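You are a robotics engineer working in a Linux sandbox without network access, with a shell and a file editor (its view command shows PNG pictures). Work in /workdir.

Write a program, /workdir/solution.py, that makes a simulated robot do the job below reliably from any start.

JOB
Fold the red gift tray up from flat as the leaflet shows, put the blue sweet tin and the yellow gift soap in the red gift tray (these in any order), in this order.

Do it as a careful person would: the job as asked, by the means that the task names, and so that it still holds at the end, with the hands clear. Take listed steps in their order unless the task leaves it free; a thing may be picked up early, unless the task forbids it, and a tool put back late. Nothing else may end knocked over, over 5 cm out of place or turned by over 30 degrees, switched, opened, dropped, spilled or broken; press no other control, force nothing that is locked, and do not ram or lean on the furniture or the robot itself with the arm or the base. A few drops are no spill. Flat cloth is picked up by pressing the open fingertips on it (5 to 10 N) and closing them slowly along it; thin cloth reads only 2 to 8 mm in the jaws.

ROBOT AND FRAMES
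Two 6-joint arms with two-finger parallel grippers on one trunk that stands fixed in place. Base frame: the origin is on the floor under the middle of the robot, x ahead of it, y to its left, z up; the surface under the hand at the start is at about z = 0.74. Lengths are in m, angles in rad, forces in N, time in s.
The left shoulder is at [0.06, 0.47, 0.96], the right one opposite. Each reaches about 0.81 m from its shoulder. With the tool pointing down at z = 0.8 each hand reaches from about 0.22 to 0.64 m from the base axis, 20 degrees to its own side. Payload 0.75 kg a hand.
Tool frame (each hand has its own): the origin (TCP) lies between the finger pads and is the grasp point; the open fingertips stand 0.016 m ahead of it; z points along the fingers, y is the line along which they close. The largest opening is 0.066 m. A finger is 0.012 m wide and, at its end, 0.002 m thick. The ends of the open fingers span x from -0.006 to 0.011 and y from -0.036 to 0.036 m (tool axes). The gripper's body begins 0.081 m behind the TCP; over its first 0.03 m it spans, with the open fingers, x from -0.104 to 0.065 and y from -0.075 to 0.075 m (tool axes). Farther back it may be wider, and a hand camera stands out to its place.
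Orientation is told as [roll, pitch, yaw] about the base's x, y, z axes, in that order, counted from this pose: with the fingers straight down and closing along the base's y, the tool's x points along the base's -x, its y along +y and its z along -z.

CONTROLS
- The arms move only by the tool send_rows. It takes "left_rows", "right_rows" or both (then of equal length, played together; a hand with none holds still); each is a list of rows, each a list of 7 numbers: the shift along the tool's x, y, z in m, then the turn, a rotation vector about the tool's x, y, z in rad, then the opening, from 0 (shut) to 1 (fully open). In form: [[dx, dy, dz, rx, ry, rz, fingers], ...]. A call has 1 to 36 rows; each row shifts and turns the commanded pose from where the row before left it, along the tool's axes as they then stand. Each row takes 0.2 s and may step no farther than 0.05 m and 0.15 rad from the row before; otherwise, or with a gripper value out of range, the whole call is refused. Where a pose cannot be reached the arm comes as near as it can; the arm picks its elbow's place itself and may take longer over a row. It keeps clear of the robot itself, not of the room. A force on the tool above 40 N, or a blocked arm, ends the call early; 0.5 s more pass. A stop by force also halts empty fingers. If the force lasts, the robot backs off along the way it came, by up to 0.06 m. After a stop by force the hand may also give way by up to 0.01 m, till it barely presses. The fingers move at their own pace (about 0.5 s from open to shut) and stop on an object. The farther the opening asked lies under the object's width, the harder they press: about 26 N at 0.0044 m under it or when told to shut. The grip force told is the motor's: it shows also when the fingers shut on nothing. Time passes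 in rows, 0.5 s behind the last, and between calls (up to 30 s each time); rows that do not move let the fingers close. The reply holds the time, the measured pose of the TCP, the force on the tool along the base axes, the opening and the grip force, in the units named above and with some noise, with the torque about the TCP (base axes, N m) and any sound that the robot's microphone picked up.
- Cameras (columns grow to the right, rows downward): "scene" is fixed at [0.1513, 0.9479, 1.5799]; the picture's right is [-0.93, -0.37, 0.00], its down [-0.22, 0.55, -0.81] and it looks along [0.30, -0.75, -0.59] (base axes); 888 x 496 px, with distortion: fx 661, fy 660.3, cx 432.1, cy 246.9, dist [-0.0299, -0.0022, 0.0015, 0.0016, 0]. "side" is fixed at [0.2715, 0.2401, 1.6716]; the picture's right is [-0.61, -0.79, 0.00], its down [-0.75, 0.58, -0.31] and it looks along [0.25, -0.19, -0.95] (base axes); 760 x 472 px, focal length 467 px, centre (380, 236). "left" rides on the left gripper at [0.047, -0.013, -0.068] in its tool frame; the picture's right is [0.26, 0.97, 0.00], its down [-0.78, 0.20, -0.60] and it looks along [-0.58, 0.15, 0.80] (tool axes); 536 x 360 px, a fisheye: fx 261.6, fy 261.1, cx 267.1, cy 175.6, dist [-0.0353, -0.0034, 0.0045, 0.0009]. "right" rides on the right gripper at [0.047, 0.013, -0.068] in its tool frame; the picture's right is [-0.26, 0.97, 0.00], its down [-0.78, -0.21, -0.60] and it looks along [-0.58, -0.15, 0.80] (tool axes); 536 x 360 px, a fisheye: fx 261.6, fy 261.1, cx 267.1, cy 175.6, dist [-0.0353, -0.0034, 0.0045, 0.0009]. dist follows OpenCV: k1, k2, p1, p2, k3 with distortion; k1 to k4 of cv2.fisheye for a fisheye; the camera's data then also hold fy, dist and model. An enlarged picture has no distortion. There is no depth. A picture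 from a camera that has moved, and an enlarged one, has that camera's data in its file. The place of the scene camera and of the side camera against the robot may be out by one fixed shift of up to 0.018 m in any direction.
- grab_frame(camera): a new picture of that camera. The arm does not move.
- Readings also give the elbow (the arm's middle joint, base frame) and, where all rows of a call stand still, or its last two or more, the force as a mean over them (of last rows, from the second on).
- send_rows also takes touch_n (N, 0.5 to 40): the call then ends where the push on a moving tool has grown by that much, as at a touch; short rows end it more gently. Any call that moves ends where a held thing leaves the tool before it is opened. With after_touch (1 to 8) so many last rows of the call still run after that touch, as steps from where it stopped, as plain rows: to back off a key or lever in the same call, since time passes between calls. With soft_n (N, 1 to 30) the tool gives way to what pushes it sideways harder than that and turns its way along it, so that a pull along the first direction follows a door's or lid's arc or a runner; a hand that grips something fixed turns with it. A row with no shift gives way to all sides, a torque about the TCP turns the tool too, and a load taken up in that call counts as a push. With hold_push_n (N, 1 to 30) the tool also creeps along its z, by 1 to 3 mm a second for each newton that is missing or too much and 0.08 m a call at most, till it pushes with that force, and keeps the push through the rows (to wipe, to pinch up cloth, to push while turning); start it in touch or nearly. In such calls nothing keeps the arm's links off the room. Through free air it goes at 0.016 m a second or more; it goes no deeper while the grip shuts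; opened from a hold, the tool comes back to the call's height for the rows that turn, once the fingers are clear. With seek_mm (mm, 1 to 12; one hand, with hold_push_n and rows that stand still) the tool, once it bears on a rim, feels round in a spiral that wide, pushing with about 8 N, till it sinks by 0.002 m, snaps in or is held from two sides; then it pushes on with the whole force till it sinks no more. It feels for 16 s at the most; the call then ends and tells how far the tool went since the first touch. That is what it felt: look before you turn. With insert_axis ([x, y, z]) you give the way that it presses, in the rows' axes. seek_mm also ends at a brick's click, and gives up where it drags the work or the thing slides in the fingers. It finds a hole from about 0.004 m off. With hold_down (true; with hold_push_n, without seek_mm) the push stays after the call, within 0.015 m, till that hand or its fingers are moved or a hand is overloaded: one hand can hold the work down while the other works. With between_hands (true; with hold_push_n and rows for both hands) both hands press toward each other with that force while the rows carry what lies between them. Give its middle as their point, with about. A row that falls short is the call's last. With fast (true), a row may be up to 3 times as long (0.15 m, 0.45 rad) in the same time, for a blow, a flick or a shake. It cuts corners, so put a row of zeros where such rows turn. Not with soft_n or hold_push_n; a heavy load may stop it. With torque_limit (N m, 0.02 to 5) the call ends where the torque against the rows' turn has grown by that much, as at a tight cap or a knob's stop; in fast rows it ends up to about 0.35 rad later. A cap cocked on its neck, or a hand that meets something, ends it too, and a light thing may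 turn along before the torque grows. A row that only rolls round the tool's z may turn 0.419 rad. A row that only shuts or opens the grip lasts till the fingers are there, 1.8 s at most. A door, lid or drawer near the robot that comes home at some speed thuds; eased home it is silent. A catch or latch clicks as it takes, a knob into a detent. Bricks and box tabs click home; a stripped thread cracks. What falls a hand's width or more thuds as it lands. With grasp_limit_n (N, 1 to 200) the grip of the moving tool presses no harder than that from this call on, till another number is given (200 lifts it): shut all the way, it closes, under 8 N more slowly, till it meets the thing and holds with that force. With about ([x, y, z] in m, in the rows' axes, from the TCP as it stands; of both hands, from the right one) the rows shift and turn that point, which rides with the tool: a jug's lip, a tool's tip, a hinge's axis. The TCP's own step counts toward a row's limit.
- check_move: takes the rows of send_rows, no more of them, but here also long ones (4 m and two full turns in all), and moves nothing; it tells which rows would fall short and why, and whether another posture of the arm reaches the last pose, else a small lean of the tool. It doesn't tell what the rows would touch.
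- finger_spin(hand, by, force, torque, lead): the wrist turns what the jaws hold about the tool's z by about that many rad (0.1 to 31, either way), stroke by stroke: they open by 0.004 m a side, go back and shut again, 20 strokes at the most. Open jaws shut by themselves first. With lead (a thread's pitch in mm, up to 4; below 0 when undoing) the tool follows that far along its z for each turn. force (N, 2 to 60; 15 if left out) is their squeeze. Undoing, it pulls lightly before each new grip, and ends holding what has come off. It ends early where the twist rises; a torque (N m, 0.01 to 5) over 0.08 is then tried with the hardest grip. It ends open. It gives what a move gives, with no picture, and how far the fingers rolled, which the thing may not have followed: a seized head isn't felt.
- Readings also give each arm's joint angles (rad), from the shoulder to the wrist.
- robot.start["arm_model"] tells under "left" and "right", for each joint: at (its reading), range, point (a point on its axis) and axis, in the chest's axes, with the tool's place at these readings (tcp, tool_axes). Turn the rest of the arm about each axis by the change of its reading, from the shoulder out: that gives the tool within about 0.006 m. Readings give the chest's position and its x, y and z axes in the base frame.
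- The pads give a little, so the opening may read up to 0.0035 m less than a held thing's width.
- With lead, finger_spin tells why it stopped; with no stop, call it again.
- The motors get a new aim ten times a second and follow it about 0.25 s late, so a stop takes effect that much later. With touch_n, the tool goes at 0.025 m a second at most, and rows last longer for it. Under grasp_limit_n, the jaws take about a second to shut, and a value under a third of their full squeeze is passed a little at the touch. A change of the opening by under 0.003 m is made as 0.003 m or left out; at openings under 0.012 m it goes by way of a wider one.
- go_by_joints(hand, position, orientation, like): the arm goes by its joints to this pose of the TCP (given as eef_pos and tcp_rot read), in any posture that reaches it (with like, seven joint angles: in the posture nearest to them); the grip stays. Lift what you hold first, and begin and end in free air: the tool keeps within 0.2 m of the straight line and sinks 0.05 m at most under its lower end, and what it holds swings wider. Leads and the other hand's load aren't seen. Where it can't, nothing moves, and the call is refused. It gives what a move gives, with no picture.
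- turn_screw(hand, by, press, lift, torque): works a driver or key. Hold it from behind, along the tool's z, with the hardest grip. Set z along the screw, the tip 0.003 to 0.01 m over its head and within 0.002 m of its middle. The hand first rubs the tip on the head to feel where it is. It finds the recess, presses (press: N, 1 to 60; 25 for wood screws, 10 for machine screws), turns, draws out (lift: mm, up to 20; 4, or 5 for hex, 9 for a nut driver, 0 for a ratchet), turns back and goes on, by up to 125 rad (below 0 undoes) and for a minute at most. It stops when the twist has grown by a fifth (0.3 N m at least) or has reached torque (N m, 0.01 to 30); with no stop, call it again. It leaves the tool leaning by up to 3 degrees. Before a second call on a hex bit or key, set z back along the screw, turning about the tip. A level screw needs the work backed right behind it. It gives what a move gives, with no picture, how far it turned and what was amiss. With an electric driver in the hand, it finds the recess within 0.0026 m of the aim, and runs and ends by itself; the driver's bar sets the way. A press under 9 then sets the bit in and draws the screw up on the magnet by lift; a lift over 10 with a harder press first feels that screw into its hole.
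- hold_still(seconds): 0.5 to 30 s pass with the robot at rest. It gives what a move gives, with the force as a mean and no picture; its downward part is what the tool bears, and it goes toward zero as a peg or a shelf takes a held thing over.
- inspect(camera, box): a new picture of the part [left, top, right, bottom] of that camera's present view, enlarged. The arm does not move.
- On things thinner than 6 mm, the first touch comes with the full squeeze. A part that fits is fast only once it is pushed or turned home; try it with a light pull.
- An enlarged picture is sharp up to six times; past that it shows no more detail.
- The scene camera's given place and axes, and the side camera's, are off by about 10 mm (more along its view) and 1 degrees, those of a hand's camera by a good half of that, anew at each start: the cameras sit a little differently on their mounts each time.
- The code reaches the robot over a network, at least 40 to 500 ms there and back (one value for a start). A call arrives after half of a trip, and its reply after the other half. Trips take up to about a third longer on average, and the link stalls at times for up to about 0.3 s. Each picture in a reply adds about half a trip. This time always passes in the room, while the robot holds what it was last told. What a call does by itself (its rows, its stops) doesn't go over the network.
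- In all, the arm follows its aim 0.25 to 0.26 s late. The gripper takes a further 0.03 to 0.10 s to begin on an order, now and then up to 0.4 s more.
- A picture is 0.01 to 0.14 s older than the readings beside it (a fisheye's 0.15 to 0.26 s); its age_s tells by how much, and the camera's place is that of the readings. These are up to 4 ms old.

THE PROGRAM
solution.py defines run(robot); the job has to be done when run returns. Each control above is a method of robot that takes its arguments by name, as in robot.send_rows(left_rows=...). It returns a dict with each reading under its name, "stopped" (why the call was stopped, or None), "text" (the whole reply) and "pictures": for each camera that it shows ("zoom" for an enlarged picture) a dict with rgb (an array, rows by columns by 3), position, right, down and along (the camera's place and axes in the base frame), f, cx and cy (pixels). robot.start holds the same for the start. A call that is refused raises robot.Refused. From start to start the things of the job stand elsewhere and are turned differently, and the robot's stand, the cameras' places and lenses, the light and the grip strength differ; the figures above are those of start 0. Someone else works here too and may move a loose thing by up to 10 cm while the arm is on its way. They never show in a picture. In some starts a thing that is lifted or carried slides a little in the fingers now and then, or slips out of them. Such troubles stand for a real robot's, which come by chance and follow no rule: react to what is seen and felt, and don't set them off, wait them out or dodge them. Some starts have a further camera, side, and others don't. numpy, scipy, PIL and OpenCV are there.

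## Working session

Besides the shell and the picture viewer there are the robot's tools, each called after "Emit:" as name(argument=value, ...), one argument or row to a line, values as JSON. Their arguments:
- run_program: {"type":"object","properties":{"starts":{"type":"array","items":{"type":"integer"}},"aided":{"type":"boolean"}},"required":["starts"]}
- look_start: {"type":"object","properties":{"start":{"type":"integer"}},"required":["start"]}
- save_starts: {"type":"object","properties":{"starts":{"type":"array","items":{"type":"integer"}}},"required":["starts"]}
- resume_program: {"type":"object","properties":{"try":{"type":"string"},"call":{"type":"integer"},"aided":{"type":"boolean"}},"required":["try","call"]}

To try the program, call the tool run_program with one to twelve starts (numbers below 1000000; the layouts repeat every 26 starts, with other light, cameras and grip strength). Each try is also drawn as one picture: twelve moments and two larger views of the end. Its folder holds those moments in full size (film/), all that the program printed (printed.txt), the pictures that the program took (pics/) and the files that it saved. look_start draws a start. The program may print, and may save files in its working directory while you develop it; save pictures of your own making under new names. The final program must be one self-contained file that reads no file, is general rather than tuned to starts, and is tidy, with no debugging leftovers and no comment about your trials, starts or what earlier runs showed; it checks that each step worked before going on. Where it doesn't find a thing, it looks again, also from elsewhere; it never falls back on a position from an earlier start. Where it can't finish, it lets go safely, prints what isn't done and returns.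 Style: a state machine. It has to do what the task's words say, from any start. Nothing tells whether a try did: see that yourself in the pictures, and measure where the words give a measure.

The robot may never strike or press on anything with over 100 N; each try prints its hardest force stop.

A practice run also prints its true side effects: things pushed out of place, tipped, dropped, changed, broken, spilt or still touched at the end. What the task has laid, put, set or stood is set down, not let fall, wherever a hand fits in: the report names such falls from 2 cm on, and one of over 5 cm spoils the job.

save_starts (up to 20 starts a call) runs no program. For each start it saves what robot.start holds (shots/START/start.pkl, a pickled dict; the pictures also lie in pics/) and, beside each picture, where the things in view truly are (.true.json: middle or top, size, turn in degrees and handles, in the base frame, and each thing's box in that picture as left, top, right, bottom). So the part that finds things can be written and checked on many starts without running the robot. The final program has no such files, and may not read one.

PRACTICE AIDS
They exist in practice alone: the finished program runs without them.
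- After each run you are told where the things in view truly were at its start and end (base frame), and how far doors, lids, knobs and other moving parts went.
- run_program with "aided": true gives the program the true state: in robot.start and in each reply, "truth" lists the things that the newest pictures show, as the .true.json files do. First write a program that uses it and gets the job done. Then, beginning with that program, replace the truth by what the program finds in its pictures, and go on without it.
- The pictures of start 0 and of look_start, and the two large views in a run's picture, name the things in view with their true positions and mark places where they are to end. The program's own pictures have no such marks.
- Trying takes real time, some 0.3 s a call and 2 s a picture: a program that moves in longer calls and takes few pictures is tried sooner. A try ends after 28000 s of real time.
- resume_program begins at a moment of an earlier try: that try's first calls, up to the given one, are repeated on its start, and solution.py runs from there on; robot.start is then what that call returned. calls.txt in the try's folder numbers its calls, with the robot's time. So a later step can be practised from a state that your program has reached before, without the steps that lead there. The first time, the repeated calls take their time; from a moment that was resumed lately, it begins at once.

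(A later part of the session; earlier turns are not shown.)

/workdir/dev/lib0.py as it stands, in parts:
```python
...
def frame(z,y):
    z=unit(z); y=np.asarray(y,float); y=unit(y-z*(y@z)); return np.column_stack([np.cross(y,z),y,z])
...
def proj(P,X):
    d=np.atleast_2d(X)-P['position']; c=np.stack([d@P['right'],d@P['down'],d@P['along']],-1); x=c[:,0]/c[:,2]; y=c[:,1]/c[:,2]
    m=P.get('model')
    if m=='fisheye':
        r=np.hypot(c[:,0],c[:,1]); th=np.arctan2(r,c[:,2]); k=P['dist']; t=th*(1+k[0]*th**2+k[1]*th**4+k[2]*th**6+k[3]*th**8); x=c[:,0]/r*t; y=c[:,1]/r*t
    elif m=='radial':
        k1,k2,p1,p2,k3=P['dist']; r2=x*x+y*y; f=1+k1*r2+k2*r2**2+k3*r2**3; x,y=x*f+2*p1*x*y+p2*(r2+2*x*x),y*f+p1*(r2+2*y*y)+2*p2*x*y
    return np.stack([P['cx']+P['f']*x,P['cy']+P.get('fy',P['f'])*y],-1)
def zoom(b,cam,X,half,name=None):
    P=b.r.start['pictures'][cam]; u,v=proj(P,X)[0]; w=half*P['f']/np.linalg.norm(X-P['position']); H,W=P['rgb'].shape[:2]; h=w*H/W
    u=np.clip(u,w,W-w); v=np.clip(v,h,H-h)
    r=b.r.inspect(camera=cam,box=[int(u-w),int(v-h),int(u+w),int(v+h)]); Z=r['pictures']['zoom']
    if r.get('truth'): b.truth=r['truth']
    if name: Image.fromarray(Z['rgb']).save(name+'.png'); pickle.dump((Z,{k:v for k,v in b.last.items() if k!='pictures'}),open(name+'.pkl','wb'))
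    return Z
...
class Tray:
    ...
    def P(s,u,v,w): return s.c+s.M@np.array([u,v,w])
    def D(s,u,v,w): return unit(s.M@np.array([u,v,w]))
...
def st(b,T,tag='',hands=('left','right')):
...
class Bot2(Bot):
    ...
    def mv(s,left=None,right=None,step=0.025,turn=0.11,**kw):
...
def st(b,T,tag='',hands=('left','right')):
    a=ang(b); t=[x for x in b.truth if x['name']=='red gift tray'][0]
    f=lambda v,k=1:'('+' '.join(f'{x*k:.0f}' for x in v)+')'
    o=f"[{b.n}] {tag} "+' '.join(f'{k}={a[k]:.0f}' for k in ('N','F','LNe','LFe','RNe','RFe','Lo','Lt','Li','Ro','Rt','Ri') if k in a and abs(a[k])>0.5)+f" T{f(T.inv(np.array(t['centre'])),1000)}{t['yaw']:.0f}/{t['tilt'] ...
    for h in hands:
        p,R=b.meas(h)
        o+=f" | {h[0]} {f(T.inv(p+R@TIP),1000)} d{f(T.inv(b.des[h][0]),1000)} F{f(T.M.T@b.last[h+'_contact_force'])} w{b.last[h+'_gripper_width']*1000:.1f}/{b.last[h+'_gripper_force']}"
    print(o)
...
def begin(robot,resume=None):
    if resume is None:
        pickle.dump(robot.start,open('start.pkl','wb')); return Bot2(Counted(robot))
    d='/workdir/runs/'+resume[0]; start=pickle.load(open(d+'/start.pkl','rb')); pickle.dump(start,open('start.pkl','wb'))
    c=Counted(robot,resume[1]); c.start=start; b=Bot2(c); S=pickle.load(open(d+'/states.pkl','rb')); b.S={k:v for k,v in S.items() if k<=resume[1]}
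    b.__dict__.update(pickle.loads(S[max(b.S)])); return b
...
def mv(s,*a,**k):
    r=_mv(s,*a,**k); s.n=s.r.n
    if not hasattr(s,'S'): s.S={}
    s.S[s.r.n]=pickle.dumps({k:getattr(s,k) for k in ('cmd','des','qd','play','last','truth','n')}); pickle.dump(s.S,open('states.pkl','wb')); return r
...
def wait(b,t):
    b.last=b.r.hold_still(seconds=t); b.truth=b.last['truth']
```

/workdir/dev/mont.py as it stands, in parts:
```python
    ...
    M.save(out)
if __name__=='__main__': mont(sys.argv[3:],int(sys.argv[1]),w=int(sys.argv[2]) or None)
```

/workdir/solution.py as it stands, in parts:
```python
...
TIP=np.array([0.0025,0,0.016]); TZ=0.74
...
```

Emit:
run_program(
  starts=[4],
  aided=true,
)

```text
start 4: the program ran to its end; ended at 48 s after 33 calls; force stops 0; side effects: gift tray is still touched; picture: runs/017_start4/film.png
truly, at the start (base frame, m): red gift tray middle [0.444, -0.026, 0.741], turned -85.0 degrees; blue sweet tin middle [0.352, 0.346, 0.76], turned 5.0 degrees; red gift tray inside top [0.448, -0.025, 0.742], turned -85.0 degrees; yellow gift soap middle [0.5, -0.3, 0.756], turned 172.0 degrees; red gift tray left inner wall middle [0.427, 0.162, 0.741], turned to 0.0 degrees (shut 90.0, open 0.0); red gift tray left wall top middle [0.429, 0.134, 0.741], turned to 0.0 degrees (shut 90.0, open 0.0); red gift tray left outer wall middle [0.432, 0.106, 0.741], turned to 0.0 degrees (shut 90.0, open 0.0); red gift tray left front ear middle [0.336, 0.1, 0.741], turned to 0.0 degrees (shut 90.0, open 0.0); red gift tray left back ear middle [0.527, 0.118, 0.741], turned to 0.0 degrees (shut 90.0, open 0.0); red gift tray right front ear middle [0.361, -0.169, 0.741], turned to 0.0 degrees (shut 90.0, open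 0.0); red gift tray front wall middle [0.347, -0.034, 0.741], turned to 0.0 degrees (shut 90.0, open 0.0); red gift tray right outer wall middle [0.456, -0.157, 0.741], turned to 0.0 degrees (shut 90.0, open 0.0); red gift tray right wall top middle [0.459, -0.185, 0.741], turned to 0.0 degrees (shut 90.0, open 0.0); red gift tray right inner wall middle [0.462, -0.213, 0.741], turned to 0.0 degrees (shut 90.0, open 0.0); red gift tray back wall middle [0.541, -0.017, 0.741], turned to 0.0 degrees (shut 90.0, open 0.0); red gift tray right back ear middle [0.552, -0.151, 0.741], turned to 0.0 degrees (shut 90.0, open 0.0)
truly, at the end (base frame, m): red gift tray middle [0.458, -0.021, 0.741], turned -78.0 degrees; blue sweet tin middle [0.352, 0.346, 0.76], turned 5.0 degrees; red gift tray inside top [0.462, -0.021, 0.742], turned -78.0 degrees; yellow gift soap middle [0.5, -0.3, 0.756], turned 172.0 degrees; red gift tray back wall middle [0.553, -0.002, 0.741], turned to 0.1 degrees (shut 90.0, open 0.0); red gift tray right inner wall middle [0.496, -0.203, 0.759], turned to 7.5 degrees (shut 90.0, open 0.0); red gift tray right wall top middle [0.491, -0.178, 0.748], turned to 9.5 degrees (shut 90.0, open 0.0); red gift tray right front ear middle [0.394, -0.173, 0.751], turned to -0.0 degrees (shut 90.0, open 0.0); red gift tray right outer wall middle [0.485, -0.15, 0.744], turned to 6.8 degrees (shut 90.0, open 0.0); red gift tray left outer wall middle [0.431, 0.108, 0.741], turned to 0.1 degrees (shut 90.0, open 0.0); red gift tray front wall middle [0.365, -0.041, 0.751], turned to 23.1 degrees (shut 90.0, open 0.0); red gift tray left back ear middle [0.524, 0.13, 0.741], turned to 0.2 degrees (shut 90.0, open 0.0); red gift tray right back ear middle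 [0.58, -0.134, 0.741], turned to 0.2 degrees (shut 90.0, open 0.0); red gift tray left wall top middle [0.426, 0.136, 0.741], turned to 0.0 degrees (shut 90.0, open 0.0); red gift tray left front ear middle [0.339, 0.092, 0.751], turned to -0.0 degrees (shut 90.0, open 0.0); red gift tray left inner wall middle [0.42, 0.163, 0.741], turned to 0.0 degrees (shut 90.0, open 0.0)
truly, parts that move: red gift tray left inner wall turns from 90 (shut) to 0 (open) degrees: 0 at the start, 0 to 0 on the way, 0 at the end; red gift tray left wall top turns from 90 (shut) to 0 (open) degrees: 0 at the start, 0 to 0 on the way, 0 at the end; red gift tray left outer wall turns from 90 (shut) to 0 (open) degrees: 0 at the start, 0 to 0.1 on the way, 0.1 at the end; red gift tray left front ear turns from 90 (shut) to 0 (open) degrees: 0 at the start, 0 to 0 on the way, -0 at the end; red gift tray left back ear turns from 90 (shut) to 0 (open) degrees: 0 at the start, 0 to 0.2 on the way, 0.2 at the end; red gift tray right front ear turns from 90 (shut) to 0 (open) degrees: 0 at the start, 0 to 0 on the way, -0 at the end; red gift tray front wall turns from 90 (shut) to 0 (open) degrees: 0 at the start, 0 to 52.1 on the way, 23.1 at the end; red gift tray right outer wall turns from 90 (shut) to 0 (open) degrees: 0 at the start, 0 to 24.1 on the way, 6.8 at the end
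```

```bash
cd /workdir; cat $(ls -d runs/* | tail -1)/log.txt | cut -c1-220
```

```text
[3]   T(0 0 1)-85/0 | l (0 52 14) d(0 50 15) F(-9 8 27) w32.6/0.1 | r (-96 -126 304) d(-96 -126 303) F(-3 -2 -2) w65.9/0.0
TRY N 0.05 8
[5] down  T(1 0 1)-85/0 | r (-31 -99 2) d(-30 -102 2) F(2 2 11) w65.9/0.1
[6] push  T(1 0 1)-85/0 | r (-32 -89 2) d(-30 -90 2) F(-7 -18 9) w66.1/0.3
[7] lift0.02 N=1 T(1 4 1)-83/0 | r (-40 -66 23) d(-32 -85 22) F(-3 -1 -6) w65.9/0.0
[8] lift0.03 N=1 T(1 4 1)-83/0 | r (-42 -57 33) d(-32 -77 32) F(-3 -2 -5) w65.9/0.1
[9] off N=1 T(1 4 1)-83/0 | r (-32 -107 69) d(-32 -107 72) F(10 9 -4) w65.9/0.0
TRY N 0.12 12
[11] down N=1 T(1 4 1)-83/0 | r (-32 -103 4) d(-30 -102 4) F(-2 -1 11) w65.9/0.0
[12] push N=1 T(3 5 1)-82/0 | r (-35 -83 4) d(-30 -90 4) F(-5 -18 7) w66.1/0.3
[13] lift0.02 N=18 T(3 15 1)-78/0 | r (-42 -68 20) d(-35 -79 24) F(-3 -14 -6) w65.9/0.2
[14] lift0.03 N=52 T(3 15 1)-78/0 | r (-43 -51 40) d(-35 -71 34) F(-2 -7 -4) w65.9/0.4
[15] off N=23 T(3 15 1)-78/0 | r (-35 -100 73) d(-35 -101 74) F(7 7 -3) w65.9/0.0
TRY R 0.05 5
[17] down N=23 T(3 15 1)-78/0 | r (-192 -1 2) d(-193 -0 2) F(1 2 9) w65.9/0.1
[18] push N=23 T(3 15 1)-78/0 | r (-183 -0 1) d(-181 0 2) F(-18 -12 10) w65.9/0.1
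[19] lift0.02 N=23 Rt=8 Ri=8 T(3 15 1)-78/0 | r (-181 -1 17) d(-181 -0 21) F(-8 -2 -5) w65.9/0.2
[20] lift0.04 N=23 Ro=1 Rt=22 Ri=19 T(3 15 1)-78/0 | r (-170 -2 39) d(-175 -0 41) F(-6 -3 -4) w65.9/0.0
[21] off N=23 Rt=6 Ri=4 T(3 15 1)-78/0 | r (-206 -1 78) d(-205 -0 81) F(1 -0 -5) w65.9/0.1
TRY R 0.12 8
[23] down N=23 Rt=6 Ri=4 T(3 14 1)-78/0 | r (-193 -2 4) d(-193 0 4) F(-2 -5 11) w65.9/0.1
[24] push N=23 Rt=6 Ri=4 T(3 14 1)-78/0 | r (-180 -2 4) d(-181 0 4) F(-18 -9 7) w66.1/0.3
[25] lift0.02 N=23 Rt=21 Ri=17 T(3 14 1)-78/0 | r (-169 -6 24) d(-178 -2 24) F(-7 -2 -1) w65.9/0.6
[26] lift0.04 N=23 Ro=15 Rt=23 Ri=17 T(3 14 1)-78/0 | r (-155 -9 44) d(-172 -2 44) F(-3 -1 -5) w65.9/0.0
[27] off N=23 Ro=2 Rt=8 Ri=5 T(3 14 1)-78/0 | r (-203 -4 83) d(-202 -2 84) F(1 2 -5) w65.9/0.1
TRY R 0.0 12
[29] down N=23 Rt=6 Ri=5 T(3 14 1)-78/0 | r (-192 -1 2) d(-193 -0 0) F(-2 -4 12) w65.7/0.1
[30] push N=23 Rt=6 Ri=5 T(3 14 1)-78/0 | r (-181 -0 2) d(-181 0 2) F(-27 -12 7) w66.1/0.6
[31] lift0.02 N=23 Rt=22 Ri=19 T(4 14 1)-78/0 | r (-169 0 24) d(-179 -0 22) F(-8 -1 -1) w65.9/0.0
[32] lift0.04 N=23 Ro=24 Rt=23 Ri=19 T(4 14 1)-78/0 | r (-143 -9 44) d(-173 -0 42) F(-3 -1 -6) w65.9/0.2
[33] off N=23 Ro=7 Rt=10 Ri=8 T(4 14 1)-78/0 | r (-204 -3 79) d(-203 -0 82) F(0 -1 -5) w65.9/0.1
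```

```bash
cd /workdir; head -20 runs/017_start4/calls.txt | cut -c1-150; cd dev; cat > e7.py <<'EOF'
def run(robot):
    b=begin(robot,('017_start4',15)); T=Tray(b); r=('right',)
    U=-0.05
    R=frame(T.D(0.5,0.25,-1),T.D(0,-1,0))
    b.mv(right=[(T.P(U,-0.14,0.06),R,0),(T.P(U,-0.14,0.012),R,0),(T.P(U,-0.11,0.012),R,0)]); st(b,T,'in',r)
    def arc(a,rho=0.04):
        a=np.radians(a); return (T.P(U,-0.071-rho*np.cos(a)-0.004*np.sin(a),rho*np.sin(a)-0.004*np.cos(a)),R,0)
    a0=30
    for a1,t in ((70,0),(90,0),(90,10),(110,0),(130,0),(150,0),(170,0),(180,0),(190,0),(190,10)):
        b.mv(right=[arc(a) for a in np.linspace(a0,a1,6)],step=0.012); st(b,T,a1,r)
        if t: wait(b,t); st(b,T,'waited',r)
        b.mv(right=[arc(a) for a in np.linspace(a1,a0,6)],step=0.03); st(b,T,'back',r)
    for i in range(3): wait(b,20); st(b,T,'wait',r)
EOF
cat lib0.py e7.py > ../solution.py
```

```text
1 3.6 s send_rows
2 5.5 s send_rows
3 6.9 s send_rows
4 10.7 s send_rows
5 12.1 s send_rows
6 13.9 s send_rows
7 14.7 s send_rows
8 15.5 s send_rows
9 16.9 s send_rows
10 17.9 s send_rows
11 19.3 s send_rows
12 21.1 s send_rows
13 21.9 s send_rows
14 22.9 s send_rows
15 24.3 s send_rows
16 27.9 s send_rows
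17 29.3 s send_rows
18 30.9 s send_rows
19 31.7 s send_rows
20 32.5 s send_rows
```

Emit:
resume_program(
  try="017_start4",
  call=15,
  aided=true,
)

```text
start 4: the program ran to its end; ended at 152 s after 26 calls; force stops 1, the hardest at 40 N; side effects: gift tray is still touched; gift tray front is still touched; picture: runs/018_start4/film.png
truly, at the start (base frame, m): red gift tray middle [0.444, -0.026, 0.741], turned -85.0 degrees; blue sweet tin middle [0.352, 0.346, 0.76], turned 5.0 degrees; red gift tray inside top [0.448, -0.025, 0.742], turned -85.0 degrees; yellow gift soap middle [0.5, -0.3, 0.756], turned 172.0 degrees; red gift tray left inner wall middle [0.427, 0.162, 0.741], turned to 0.0 degrees (shut 90.0, open 0.0); red gift tray left wall top middle [0.429, 0.134, 0.741], turned to 0.0 degrees (shut 90.0, open 0.0); red gift tray left outer wall middle [0.432, 0.106, 0.741], turned to 0.0 degrees (shut 90.0, open 0.0); red gift tray left front ear middle [0.336, 0.1, 0.741], turned to 0.0 degrees (shut 90.0, open 0.0); red gift tray left back ear middle [0.527, 0.118, 0.741], turned to 0.0 degrees (shut 90.0, open 0.0); red gift tray right front ear middle [0.361, -0.169, 0.741], turned to 0.0 degrees (shut 90.0, open 0.0); red gift tray front wall middle [0.347, -0.034, 0.741], turned to 0.0 degrees (shut 90.0, open 0.0); red gift tray right outer wall middle [0.456, -0.157, 0.741], turned to 0.0 degrees (shut 90.0, open 0.0); red gift tray right wall top middle [0.459, -0.185, 0.741], turned to 0.0 degrees (shut 90.0, open 0.0); red gift tray right inner wall middle [0.462, -0.213, 0.741], turned to 0.0 degrees (shut 90.0, open 0.0); red gift tray back wall middle [0.541, -0.017, 0.741], turned to 0.0 degrees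 (shut 90.0, open 0.0); red gift tray right back ear middle [0.552, -0.151, 0.741], turned to 0.0 degrees (shut 90.0, open 0.0)
truly, at the end (base frame, m): red gift tray middle [0.436, -0.03, 0.741], turned -81.0 degrees; blue sweet tin middle [0.352, 0.346, 0.76], turned 5.0 degrees; red gift tray inside top [0.44, -0.029, 0.742], turned -81.0 degrees; yellow gift soap middle [0.5, -0.3, 0.756], turned 172.0 degrees; red gift tray back wall middle [0.532, -0.015, 0.741], turned to 0.1 degrees (shut 90.0, open 0.0); red gift tray front wall middle [0.348, -0.043, 0.761], turned to 48.5 degrees (shut 90.0, open 0.0); red gift tray right front ear middle [0.369, -0.177, 0.758], turned to -3.1 degrees (shut 90.0, open 0.0); red gift tray right outer wall middle [0.456, -0.16, 0.741], turned to 0.1 degrees (shut 90.0, open 0.0); red gift tray left back ear middle [0.509, 0.118, 0.741], turned to 0.3 degrees (shut 90.0, open 0.0); red gift tray left outer wall middle [0.415, 0.101, 0.741], turned to 0.3 degrees (shut 90.0, open 0.0); red gift tray right wall top middle [0.46, -0.188, 0.741], turned to 0.0 degrees (shut 90.0, open 0.0); red gift tray right back ear middle [0.551, -0.149, 0.741], turned to 0.2 degrees (shut 90.0, open 0.0); red gift tray left wall top middle [0.411, 0.129, 0.741], turned to 0.0 degrees (shut 90.0, open 0.0); red gift tray right inner wall middle [0.465, -0.216, 0.741], turned to 0.0 degrees (shut 90.0, open 0.0); red gift tray left inner wall middle [0.407, 0.156, 0.741], turned to 0.0 degrees (shut 90.0, open 0.0); red gift tray left front ear middle [0.327, 0.09, 0.758], turned to -3.1 degrees (shut 90.0, open 0.0)
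truly, parts that move: red gift tray left inner wall turns from 90 (shut) to 0 (open) degrees: 0 at the start, 0 to 0 on the way, 0 at the end; red gift tray left wall top turns from 90 (shut) to 0 (open) degrees: 0 at the start, 0 to 0 on the way, 0 at the end; red gift tray left outer wall turns from 90 (shut) to 0 (open) degrees: 0 at the start, 0 to 0.4 on the way, 0.3 at the end; red gift tray left front ear turns from 90 (shut) to 0 (open) degrees: 0 at the start, -27.1 to 0.1 on the way, -3.1 at the end; red gift tray left back ear turns from 90 (shut) to 0 (open) degrees: 0 at the start, 0 to 0.4 on the way, 0.3 at the end; red gift tray right front ear turns from 90 (shut) to 0 (open) degrees: 0 at the start, -27.1 to 0 on the way, -3.1 at the end; red gift tray front wall turns from 90 (shut) to 0 (open) degrees: 0 at the start, 0 to 149.3 on the way, 48.5 at the end; red gift tray right outer wall turns from 90 (shut) to 0 (open) degrees: 0 at the start, 0 to 0.2 on the way, 0.1 at the end
```

```bash
cd /workdir; ls -d runs/* | tail -1; cat $(ls -d runs/* | tail -1)/log.txt | cut -c1-220
```

```text
runs/018_start4
[16] in N=16 T(1 0 1)-78/0 | r (-50 -123 7) d(-50 -110 12) F(-12 -25 9) w0.0/23.2
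[17] 70 N=71 T(2 1 1)-78/0 | r (-49 -89 44) d(-50 -88 36) F(-6 -11 1) w0.0/24.2
[18] back N=28 T(2 1 1)-78/0 | r (-46 -117 17) d(-50 -108 17) F(-4 -12 12) w0.0/23.7
[19] 90 N=86 T(2 1 1)-78/0 | r (-46 -76 44) d(-50 -75 40) F(-4 -12 6) w0.0/23.7
[20] back N=40 T(2 1 1)-78/0 | r (-48 -113 21) d(-50 -108 17) F(-6 -7 13) w0.0/24.2
[21] 90 N=86 T(2 1 1)-78/0 | r (-49 -76 43) d(-50 -75 40) F(-4 -12 4) w0.0/23.1
[21] waited N=89 T(2 1 1)-78/0 | r (-49 -74 43) d(-50 -75 40) F(-3 -7 4) w0.0/24.0
[23] back N=53 T(2 1 1)-78/0 | r (-49 -107 19) d(-50 -108 17) F(1 3 3) w0.0/24.0
[24] 110 N=101 T(2 1 1)-78/0 | r (-50 -65 37) d(-50 -61 39) F(-5 -12 3) w0.0/23.8
[25] back N=54 T(2 1 1)-78/0 | r (-49 -107 20) d(-50 -108 17) F(1 3 4) w0.0/23.8
[26] 130 N=124 T(2 1 1)-78/0 | r (-49 -50 34) d(-50 -48 33) F(-5 -13 5) w0.0/24.2
[27] back N=62 T(2 1 1)-78/0 | r (-51 -107 19) d(-50 -108 17) F(1 3 3) w0.0/24.0
[28] 150 N=143 LNe=-7 RNe=-7 T(2 1 1)-78/0 | r (-49 -41 26) d(-50 -38 23) F(-9 -19 8) w0.0/24.3
[29] back N=73 T(2 1 1)-78/0 | r (-51 -105 20) d(-50 -108 17) F(0 3 3) w0.0/23.5
   EXTRA ['stops so far: 1, the hardest at 40 N', 'stopped in row 11 (left hand): the force on the tool passed its limit at 40 N (the readings are from after the stop); the commanded pose is now the measured one']
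STOPPED stopped in row 11 (left hand): the force on the tool passed its limit at 40 N (the readings are from after the stop); the commanded pose is now the measured one
[30] 170 N=149 LNe=-27 RNe=-27 T(2 4 1)-77/0 | r (-47 -37 23) d(-50 -32 11) F(-2 -2 3) w0.0/24.1
   EXTRA ['stops so far: 1, the hardest at 40 N']
[31] back N=79 LNe=-9 RNe=-9 T(2 6 1)-77/0 | r (-48 -113 35) d(-50 -108 17) F(1 2 3) w0.0/23.8
   EXTRA ['stops so far: 1, the hardest at 40 N']
[32] 180 N=79 LNe=-9 RNe=-9 T(3 6 1)-77/0 | r (-47 -40 21) d(-50 -31 4) F(-5 -9 5) w0.0/23.7
   EXTRA ['stops so far: 1, the hardest at 40 N']
[33] back N=43 LNe=-2 RNe=-2 T(-1 -14 1)-80/0 | r (-47 -114 33) d(-50 -108 17) F(0 3 3) w0.0/24.0
   EXTRA ['stops so far: 1, the hardest at 40 N']
[34] 190 N=62 LNe=-5 RNe=-5 T(-1 -16 1)-80/0 | r (-47 -38 13) d(-50 -31 -3) F(-4 -9 4) w0.0/23.8
   EXTRA ['stops so far: 1, the hardest at 40 N']
[35] back N=50 LNe=-3 RNe=-3 T(-2 -20 1)-81/0 | r (-48 -114 33) d(-50 -108 17) F(1 6 2) w0.0/23.8
   EXTRA ['stops so far: 1, the hardest at 40 N']
[36] 190 N=62 LNe=-5 RNe=-5 T(-2 -22 1)-81/0 | r (-46 -39 14) d(-50 -31 -3) F(-5 -9 5) w0.0/24.0
[36] waited N=62 LNe=-5 RNe=-5 T(-2 -22 1)-81/0 | r (-46 -36 14) d(-50 -31 -3) F(-2 -3 3) w0.0/24.3
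   EXTRA ['stops so far: 1, the hardest at 40 N']
[38] back N=55 LNe=-4 RNe=-4 T(-2 -24 1)-81/0 | r (-49 -114 34) d(-50 -108 17) F(1 4 3) w0.0/24.3
[38] wait N=50 LNe=-3 RNe=-3 T(-3 -24 1)-81/0 | r (-50 -117 31) d(-50 -108 17) F(0 -0 2) w0.0/23.8
[38] wait N=49 LNe=-3 RNe=-3 T(-3 -24 1)-81/0 | r (-51 -117 30) d(-50 -108 17) F(-1 -1 2) w0.0/24.1
[38] wait N=48 LNe=-3 RNe=-3 T(-3 -24 1)-81/0 | r (-51 -117 29) d(-50 -108 17) F(-1 1 2) w0.0/24.1
```

```bash
cd /workdir/dev; cat > ortho.py <<'EOF'
import pickle,sys,json,numpy as np,cv2
from lib0 import proj
from PIL import Image
def ortho(P,x0=0.1,x1=0.85,y0=-0.55,y1=0.6,res=0.0035,z=0.74):
    xs=np.arange(x1,x0,-res); ys=np.arange(y1,y0,-res); X,Y=np.meshgrid(xs,ys,indexing='ij')
    uv=proj(P,np.stack([X.ravel(),Y.ravel(),np.full(X.size,z)],1)).reshape(*X.shape,2).astype('f')
    return cv2.remap(P['rgb'],uv[...,0],uv[...,1],cv2.INTER_LINEAR)
if __name__=='__main__':
    ims=[]
    for s in range(26):
        S=pickle.load(open(f'../shots/{s}/start.pkl','rb')); im=ortho(S['pictures'][sys.argv[1]]).copy()
        for x in (0.2,0.3,0.4): 
            r=int((0.85-x)/0.0035); cv2.line(im,(0,r),(12,r),(0,255,0),1); cv2.line(im,(160,r),(180,r),(0,255,0),1)
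        cv2.putText(im,str(s),(3,15),0,0.5,(255,255,0),2); ims.append(im)
    ims+= [ims[0]*0]*4
    Image.fromarray(np.vstack([np.hstack(ims[i:i+5]) for i in range(0,30,5)])).save('../pics/a.png')
EOF
python ortho.py side
```

```text
(no output)
```

View /workdir/pics/a.png

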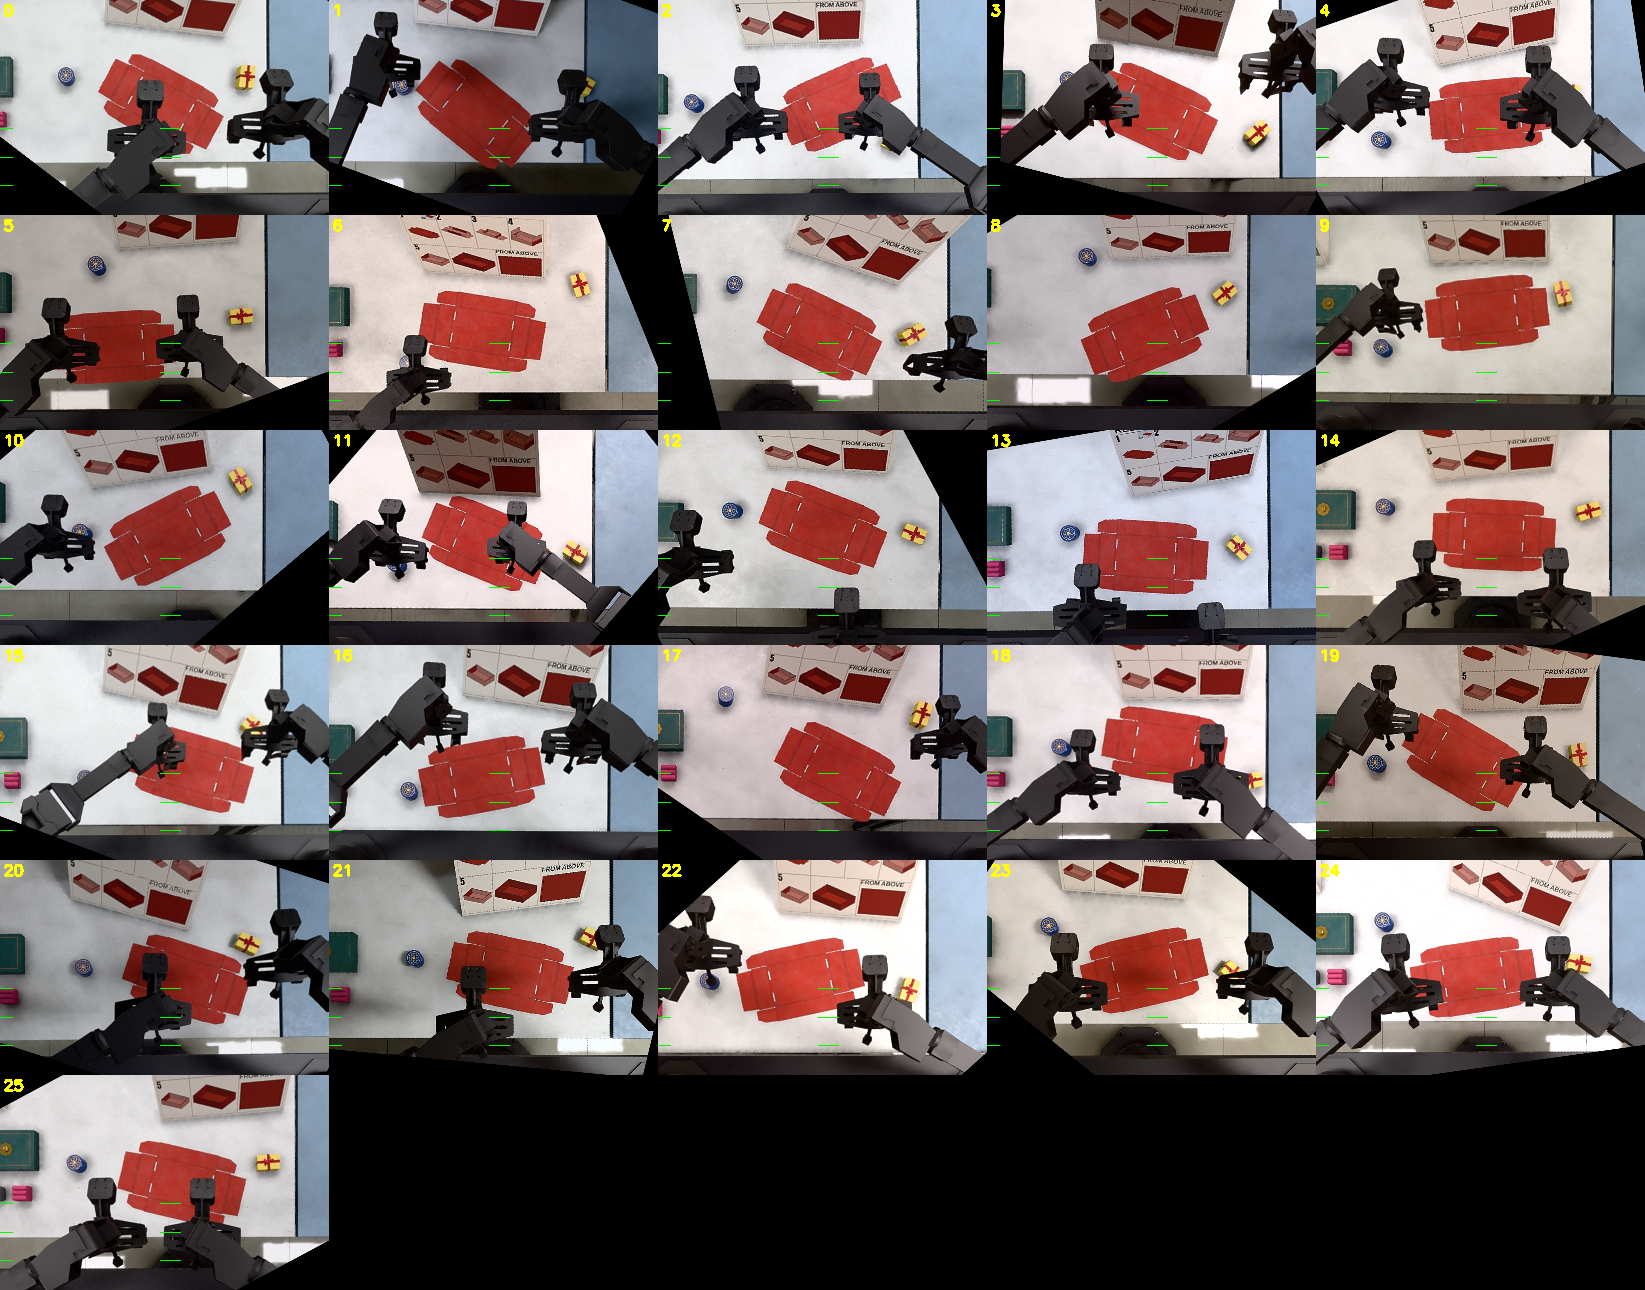

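```bash
cd /workdir/dev; cat > lib1.py <<'EOF'
import numpy as np, cv2, pickle, builtins
from PIL import Image
np.set_printoptions(precision=4, suppress=True, linewidth=200)
_log=open('log.txt','w') if __name__!='lib1' else None
def print(*a,**k): builtins.print(*a,**k,file=_log,flush=True)
from scipy.spatial.transform import Rotation as Rot
STD=('time_s','left_eef','right_eef','left_tcp','right_tcp','left_contact','right_contact','left_torque','right_torque','left_gripper','right_gripper','left_joint ','right_joint ','left_elbow','right_elbow','left joints allow','right joints allow','chest ','left_mean','right_mean','stops so far')
def extra(r): return [l for l in r['text'].split('\n') if not l.startswith(STD)]
R0=np.diag([-1.,1.,-1.]); UP=np.array([0,0,1.]); TIP=np.array([0.0025,0,0.016]); TZ=0.74; OPEN=0.066
HANDS=('left','right'); OTHER={'left':'right','right':'left'}; SIDE={'left':1,'right':-1}
def rpy2R(r): return Rot.from_euler('xyz',r).as_matrix()@R0
def R2rpy(R): return Rot.from_matrix(R@R0).as_euler('xyz')
def rv(v): return cv2.Rodrigues(np.asarray(v,float))[0]
def logR(R): return Rot.from_matrix(R).as_rotvec()
def unit(v): v=np.asarray(v,float); return v/np.linalg.norm(v)
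def frame(z,y):
    z=unit(z); y=np.asarray(y,float); y=unit(y-z*(y@z)); return np.column_stack([np.cross(y,z),y,z])
class Kin:
    def __init__(s,start,h):
        m=start['arm_model'][h]; k=[0,1,3,4,5,6]; s.k=k
        s.at=np.array(m['at'])[k]; s.rng=np.array(m['range'])[k]; c=np.array(start['chest position'])
        s.pt=np.array(m['point'])[k]+c; s.ax=np.array([unit(a) for a in np.array(m['axis'])[k]])
        s.p=np.array(m['tcp'])+c; U,_,V=np.linalg.svd(np.array(m['tool_axes']).T); s.R=U@V
    def fk(s,q,full=False):
        R=np.eye(3); t=np.zeros(3); P=[];A=[]
        for i in range(6):
            P.append(R@s.pt[i]+t); A.append(R@s.ax[i])
            Ri=rv(s.ax[i]*(q[i]-s.at[i])); t=R@(s.pt[i]-Ri@s.pt[i])+t; R=R@Ri
        p=R@s.p+t; R=R@s.R
        return (p,R,np.array(P),np.array(A)) if full else (p,R)
    def jac(s,q):
        p,R,P,A=s.fk(q,True); return np.vstack([np.cross(A,p-P).T,A.T])
    def ik(s,p,R,q=None,it=60):
        q=s.at.copy() if q is None else np.array(q,float)
        for _ in range(it):
            p0,Rc,P,A=s.fk(q,True); e=np.r_[p-p0,0.3*cv2.Rodrigues(R@Rc.T)[0].ravel()]
            if np.linalg.norm(e)<1e-4: break
            J=np.vstack([np.cross(A,p0-P).T,0.3*A.T]); dq=J.T@np.linalg.solve(J@J.T+1e-4*np.eye(6),e)
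            q=np.clip(q+dq*min(1,0.4/np.abs(dq).max()),s.rng[:,0],s.rng[:,1])
        return q,np.linalg.norm(e)
def proj(P,X):
    d=np.atleast_2d(X)-P['position']; c=np.stack([d@P['right'],d@P['down'],d@P['along']],-1); x=c[:,0]/c[:,2]; y=c[:,1]/c[:,2]
    m=P.get('model')
    if m=='fisheye':
        r=np.hypot(c[:,0],c[:,1]); th=np.arctan2(r,c[:,2]); k=P['dist']; t=th*(1+k[0]*th**2+k[1]*th**4+k[2]*th**6+k[3]*th**8); x=c[:,0]/r*t; y=c[:,1]/r*t
    elif m=='radial':
        k1,k2,p1,p2,k3=P['dist']; r2=x*x+y*y; f=1+k1*r2+k2*r2**2+k3*r2**3; x,y=x*f+2*p1*x*y+p2*(r2+2*x*x),y*f+p1*(r2+2*y*y)+2*p2*x*y
    return np.stack([P['cx']+P['f']*x,P['cy']+P.get('fy',P['f'])*y],-1)
KJ=np.array([100,200,300,40,60,20.]); DEAD=np.array([3,17,8,5,5,4])*1e-3; BIAS=np.array([-1,-7,0,-3,-1,0])*1e-3
class Goal:
    def __init__(s,X,R,w=0,F=(0,0,0),finger=0):
        s.R=R; s.w=w; s.F=np.array(F,float); s.X=np.array(X,float)-finger*R[:,1]*w/2
    def but(s,d=(0,0,0),**k):
        g=Goal(s.X+d,s.R,s.w,s.F); g.__dict__.update({a:(np.array(v,float) if a in 'XF' else v) for a,v in k.items()}); return g
class Bot:
    def __init__(s,robot,resume=None):
        s.r=robot; s.start=robot.start; s.n=0; s.S={}
        if resume:
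            d='/workdir/runs/'+resume[0]; s.start=pickle.load(open(d+'/start.pkl','rb'))
            s.S={k:v for k,v in pickle.load(open(d+'/states.pkl','rb')).items() if k<=resume[1]}
        pickle.dump(s.start,open('start.pkl','wb'))
        s.K={h:Kin(s.start,h) for h in HANDS}
        if resume: s.__dict__.update(pickle.loads(s.S[max(s.S)])); s.n=resume[1]; return
        s.last=robot.start; s.truth=s.last.get('truth'); s.cmd={}; s.goal={}; s.qd={}; s.play={}; s.dz={'left':0,'right':0}
        for h in HANDS: s.sync(h,s.last[h+'_gripper_width'])
    def sync(s,h,w=None):
        p,R=s.meas(h); s.cmd[h]=(p,R); s.goal[h]=Goal(s.tip(h),R,s.goal[h].w if w is None else min(w,OPEN)); s.qd[h]=s.K[h].ik(p,R,s.q(h))[0]; s.play[h]=np.zeros(6)
    def meas(s,h): return np.array(s.last[h+'_eef_pos']),rpy2R(s.last[h+'_tcp_rot'])
    def tip(s,h): p,R=s.meas(h); return p+R@TIP-UP*s.dz[h]
    def q(s,h): return np.array(s.last[h+'_joint angles'])[[0,1,3,4,5,6]]
    def call(s,name,**kw):
        r=getattr(s.r,name)(**kw); s.n+=1
        if r.get('truth'):
            t={x['name']:x for x in s.truth}; t.update({x['name']:x for x in r['truth']}); s.truth=list(t.values())
        if 'left_eef_pos' in r:
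            s.last=r
            if extra(r): print('   EXTRA',extra(r))
        return r
    def keep(s):
        s.S[s.n]=pickle.dumps({k:(getattr(s,k) if k!='last' else {a:v for a,v in s.last.items() if a!='pictures'}) for k in ('cmd','qd','play','last','truth','dz')}|{'goal_':{h:vars(g) for h,g in s.goal.items()}}); pickle.dump(s.S,open('states.pkl','wb'))
    def wait(s,t): s.call('hold_still',seconds=t); s.keep()
    def mv(s,W,step=0.025,turn=0.11,fast=False,**kw):
        W={h:(w if isinstance(w,list) else [w]) for h,w in W.items()}
        ns=np.ones(len(next(iter(W.values()))),int)
        for h,w in W.items():
            for k,(a,g) in enumerate(zip([s.goal[h]]+w,w)):
                ns[k]=max(ns[k],np.ceil(max(np.linalg.norm(g.X-a.X)/step,np.linalg.norm(logR(a.R.T@g.R))/turn,np.linalg.norm(g.F-a.F)/(20 if fast else 6))-1e-6))
        C={}
        for h,w in W.items():
            C[h]=[]
            for a,g,n in zip([s.goal[h]]+w,w,ns):
                wv=logR(a.R.T@g.R)
                for t in np.arange(1,n+1)/n:
                    R=a.R@rv(wv*t); X=a.X+(g.X-a.X)*t+UP*s.dz[h]; F=a.F+(g.F-a.F)*t
                    q,e=s.K[h].ik(X-R@TIP,R,s.qd[h])
                    if e>1e-3: print('   IK FAIL',h,q,e)
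                    s.play[h]=np.clip(s.play[h]+(q-s.qd[h])/0.003,-1,1); s.qd[h]=q
                    qc=q+s.K[h].jac(q).T@np.r_[F,np.cross(R@TIP,F)]/KJ+DEAD*s.play[h]+BIAS
                    C[h].append((*s.K[h].fk(qc),a.w+(g.w-a.w)*t))
            s.goal[h]=w[-1]
        rows={h:[] for h in W}; k=3 if fast else 1
        for i in range(sum(ns)):
            n=int(max(np.ceil(max(np.linalg.norm(C[h][i][0]-s.cmd[h][0])/0.049,np.linalg.norm(logR(s.cmd[h][1].T@C[h][i][1]))/0.149)/k+1e-9) for h in W))
            for h in W:
                p,R=s.cmd[h]; p1,R1,w=C[h][i]; r=logR(R.T@R1)/n
                for _ in range(n): rows[h].append([float(x) for x in (*(R.T@(p1-p)/n),*r,min(1,max(0,w/OPEN)))]); R=R@rv(r)
                s.cmd[h]=(p1,R1)
        if fast: kw['fast']=True
        for i in range(0,len(next(iter(rows.values()))),36):
            r=s.call('send_rows',**{h+'_rows':v[i:i+36] for h,v in rows.items()},**kw)
            if r['stopped'] or 'short' in r['text']:
                for h in HANDS: s.sync(h)
                break
        s.keep(); return r
def begin(robot,resume=None):
    b=Bot(robot,resume)
    if resume:
        b.goal={}
        for h,d in b.goal_.items(): b.goal[h]=Goal(d['X'],d['R'],d['w'],d['F'])
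    return b
def zoom(b,cam,X,half,name=None):
    P=b.start['pictures'][cam]; u,v=proj(P,X)[0]; w=half*P['f']/np.linalg.norm(X-P['position']); H,W=P['rgb'].shape[:2]; h=w*H/W
    u=np.clip(u,w,W-w); v=np.clip(v,h,H-h)
    Z=b.call('inspect',camera=cam,box=[int(u-w),int(v-h),int(u+w),int(v+h)])['pictures']['zoom']; b.keep()
    if name: pickle.dump((Z,{k:v for k,v in b.last.items() if k!='pictures'},b.truth),open(name+'.pkl','wb'))
    return Z
def snap(b,cam,name=None):
    Z=b.call('grab_frame',camera=cam)['pictures'][cam]; b.keep()
    if name: pickle.dump((Z,{k:v for k,v in b.last.items() if k!='pictures'},b.truth),open(name+'.pkl','wb'))
    return Z
class Tray:
    def __init__(s,b=None,c=None,u=None):
        if b is not None:
            t=[x for x in b.truth if x['name']=='red gift tray'][0]; c=t['centre']; a=np.radians(t['yaw']); u=np.array([np.cos(a),np.sin(a),0])
            s.flip=u[1]<0
            if s.flip: u=-u
        s.c=np.array([*c[:2],TZ]); s.u=np.array(u,float); s.v=np.array([u[1],-u[0],0]); s.M=np.column_stack([s.u,s.v,UP])
    def P(s,u,v,w): return s.c+s.M@np.array([u,v,w])
    def D(s,u,v,w): return unit(s.M@np.array([u,v,w]))
    def inv(s,X): return s.M.T@(X-s.c)
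def ang(b):
    fl=Tray(b).flip; o={}
    for x in b.truth:
        if 'now' in x and 'tray' in x['name']:
            w=x['name'].split()[3:]; mp={'left':'L' if fl else 'R','right':'R' if fl else 'L','front':'N' if fl else 'F','back':'F' if fl else 'N','wall':'','ear':'e','inner':'i','outer':'o','top':'t'}
            o[''.join(mp[k] for k in w)]=x['now']
    return o
def st(b,tag='',hands=HANDS):
    a=ang(b); T=Tray(b); t=[x for x in b.truth if x['name']=='red gift tray'][0]
    f=lambda v,k=1:'('+' '.join(f'{x*k:.0f}' for x in v)+')'
    o=f"[{b.n}] {tag} "+' '.join(f'{k}={a[k]:.{1 if abs(a[k])<5 else 0}f}' for k in ('N','F','LNe','LFe','RNe','RFe','Lo','Lt','Li','Ro','Rt','Ri') if k in a and abs(a[k])>0.4)+f" T{f(np.array(t['centre'])-UP*TZ,1000)}{np.degrees(np.arctan2(-T.u[0],T.u[1])):.0f}/{t['tilt']}"
    for h in ([hands] if isinstance(hands,str) else hands):
        o+=f" | {h[0]} {f(T.inv(b.tip(h)),1000)} d{f(T.inv(b.goal[h].X),1000)} F{f(T.M.T@b.last[h+'_contact_force'])} w{b.last[h+'_gripper_width']*1000:.0f}"
    print(o)
EOF
cat > prim.py <<'EOF'
def pinR(T,h,lean=0.7): return frame(T.D(-SIDE[h]*lean,0,-1),T.D(0,SIDE[h],0))
def press(b,P,N):
    """P: hand -> (point, R). come down and press"""
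    b.mv({h:[Goal(b.goal[h].X+UP*max(0,TZ+0.09-b.goal[h].X[2]),b.goal[h].R,b.goal[h].w),Goal(X+UP*0.09,R),Goal(X+UP*0.02,R)] for h,(X,R) in P.items()})
    b.mv({h:Goal(X,R,F=-UP*4) for h,(X,R) in P.items()},step=0.005)
    for h,(X,R) in P.items(): b.dz[h]+=b.tip(h)[2]-X[2]
    b.mv({h:Goal(X,R,F=-UP*N) for h,(X,R) in P.items()})
def rise(b,hands,z=0.09):
    b.mv({h:[b.goal[h].but(F=(0,0,0)),b.goal[h].but(UP*(TZ+z-b.goal[h].X[2]),F=(0,0,0))] for h in hands})
def drag(b,c):
    T=Tray(b); press(b,{h:(T.P(SIDE[h]*0.085,0,0.002),pinR(T,h,0.6)) for h in HANDS},6); st(b,'pressed')
    a=np.arctan2(-T.u[0],T.u[1]); W={h:[] for h in HANDS}
    for t in np.linspace(0,1,6)[1:]:
        T1=Tray(c=T.c[:2]+(np.array(c)-T.c[:2])*t,u=[-np.sin(a*(1-t)),np.cos(a*(1-t)),0])
        for h in HANDS: W[h].append(Goal(T1.P(SIDE[h]*0.085,0,0.002),pinR(T1,h,0.6),F=-UP*6))
    b.mv(W,step=0.01); st(b,'dragged'); rise(b,HANDS); st(b,'up')
def flick(b,T,h,E,o,L,R,finger,N,top=50):
    b.mv({h:[Goal(b.goal[h].X+UP*max(0,TZ+0.09-b.goal[h].X[2]),b.goal[h].R,b.goal[h].w),Goal(E+o*0.014+UP*0.09,R,OPEN,finger=finger),Goal(E+o*0.014+UP*0.015,R,OPEN,finger=finger)]})
    b.mv({h:Goal(E+o*0.014,R,OPEN,-UP*3,finger)},step=0.005); st(b,'down',h)
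    b.dz[h]+=b.tip(h)[2]-b.goal[h].X[2]
    b.mv({h:[Goal(E,R,OPEN,-UP*3,finger),Goal(E,R,OPEN,-UP*3-o*N,finger)]},step=0.004); st(b,'push',h)
    X=b.tip(h); b.goal[h]=b.goal[h].but(X=X); g=b.goal[h]
    b.mv({h:[g.but(-o*L*(1-np.cos(a))+UP*(L*np.sin(a)),F=-o*f) for a,f in ((np.radians(top*0.8),N),(np.radians(top),N/3))]},step=0.1,fast=True); st(b,'flick',h)
def longwall(b,s,h='right',U=-0.04):
    """s=-1 near, +1 far"""
    T=Tray(b); p=OTHER[h]; key='N' if s<0 else 'F'; o=T.v*s
    R=frame(-o*0.13-T.u*SIDE[h]*0.25-UP,T.v*SIDE[h]); finger=s*SIDE[h]
    press(b,{p:(T.P(U,-s*0.05,0.002),pinR(T,p))},17); st(b,'pin',p)
    for k in range(4):
        T=Tray(b); flick(b,T,h,T.P(U,s*0.123,0),o,0.052,R,finger,8)
        if ang(b)[key]>25: break
    T=Tray(b)
    def arc(a,rho=0.04,w=0.03):
        a=np.radians(a); return Goal(T.P(U,s*(0.071+rho*np.cos(a)+0.002*np.sin(a)),rho*np.sin(a)-0.002*np.cos(a)+0.001),R,w,finger=finger)
    b.mv({h:[arc(60,0.046,0.06),arc(75,0.043,0.05),arc(90,0.04,0.04)]},step=0.008); st(b,'90',h)
    return arc
EOF
cat > e8.py <<'EOF'
def run(robot):
    b=begin(robot); h='right'
    print(robot.check_move(right_rows=[[0,0,0.01,0,0,0,1]])['text']); b.n+=1
    drag(b,(0.44,0.0))
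    arc=longwall(b,-1)
    for a1,t in ((135,0),(135,5),(135,10),(135,30)):
        b.mv({h:[arc(a) for a in np.linspace(90,a1,5)]},step=0.008); st(b,a1,h)
        if t: b.wait(t); st(b,f'held {t}',h)
        b.mv({h:[arc(a,w=OPEN) for a in np.linspace(a1,45,6)]},step=0.03); st(b,'back',h)
        b.wait(5); st(b,'5s',h)
    b.wait(30); st(b,'30s',h); b.wait(30); st(b,'60s',h)
    rise(b,HANDS); drag(b,(0.38,0.0))
    arc=longwall(b,1)
    for a1,t in ((145,2),(145,20),(155,20)):
        b.mv({h:[arc(a) for a in np.linspace(90,a1,5)]},step=0.008); st(b,a1,h)
        if t: b.wait(t); st(b,f'held {t}',h)
        b.mv({h:[arc(a,w=OPEN) for a in np.linspace(a1,45,6)]},step=0.03); st(b,'back',h)
        b.wait(5); st(b,'5s',h)
    rise(b,HANDS); st(b,'end')
EOF
cat lib1.py prim.py e8.py > ../solution.py
```

```text
(no output)
```

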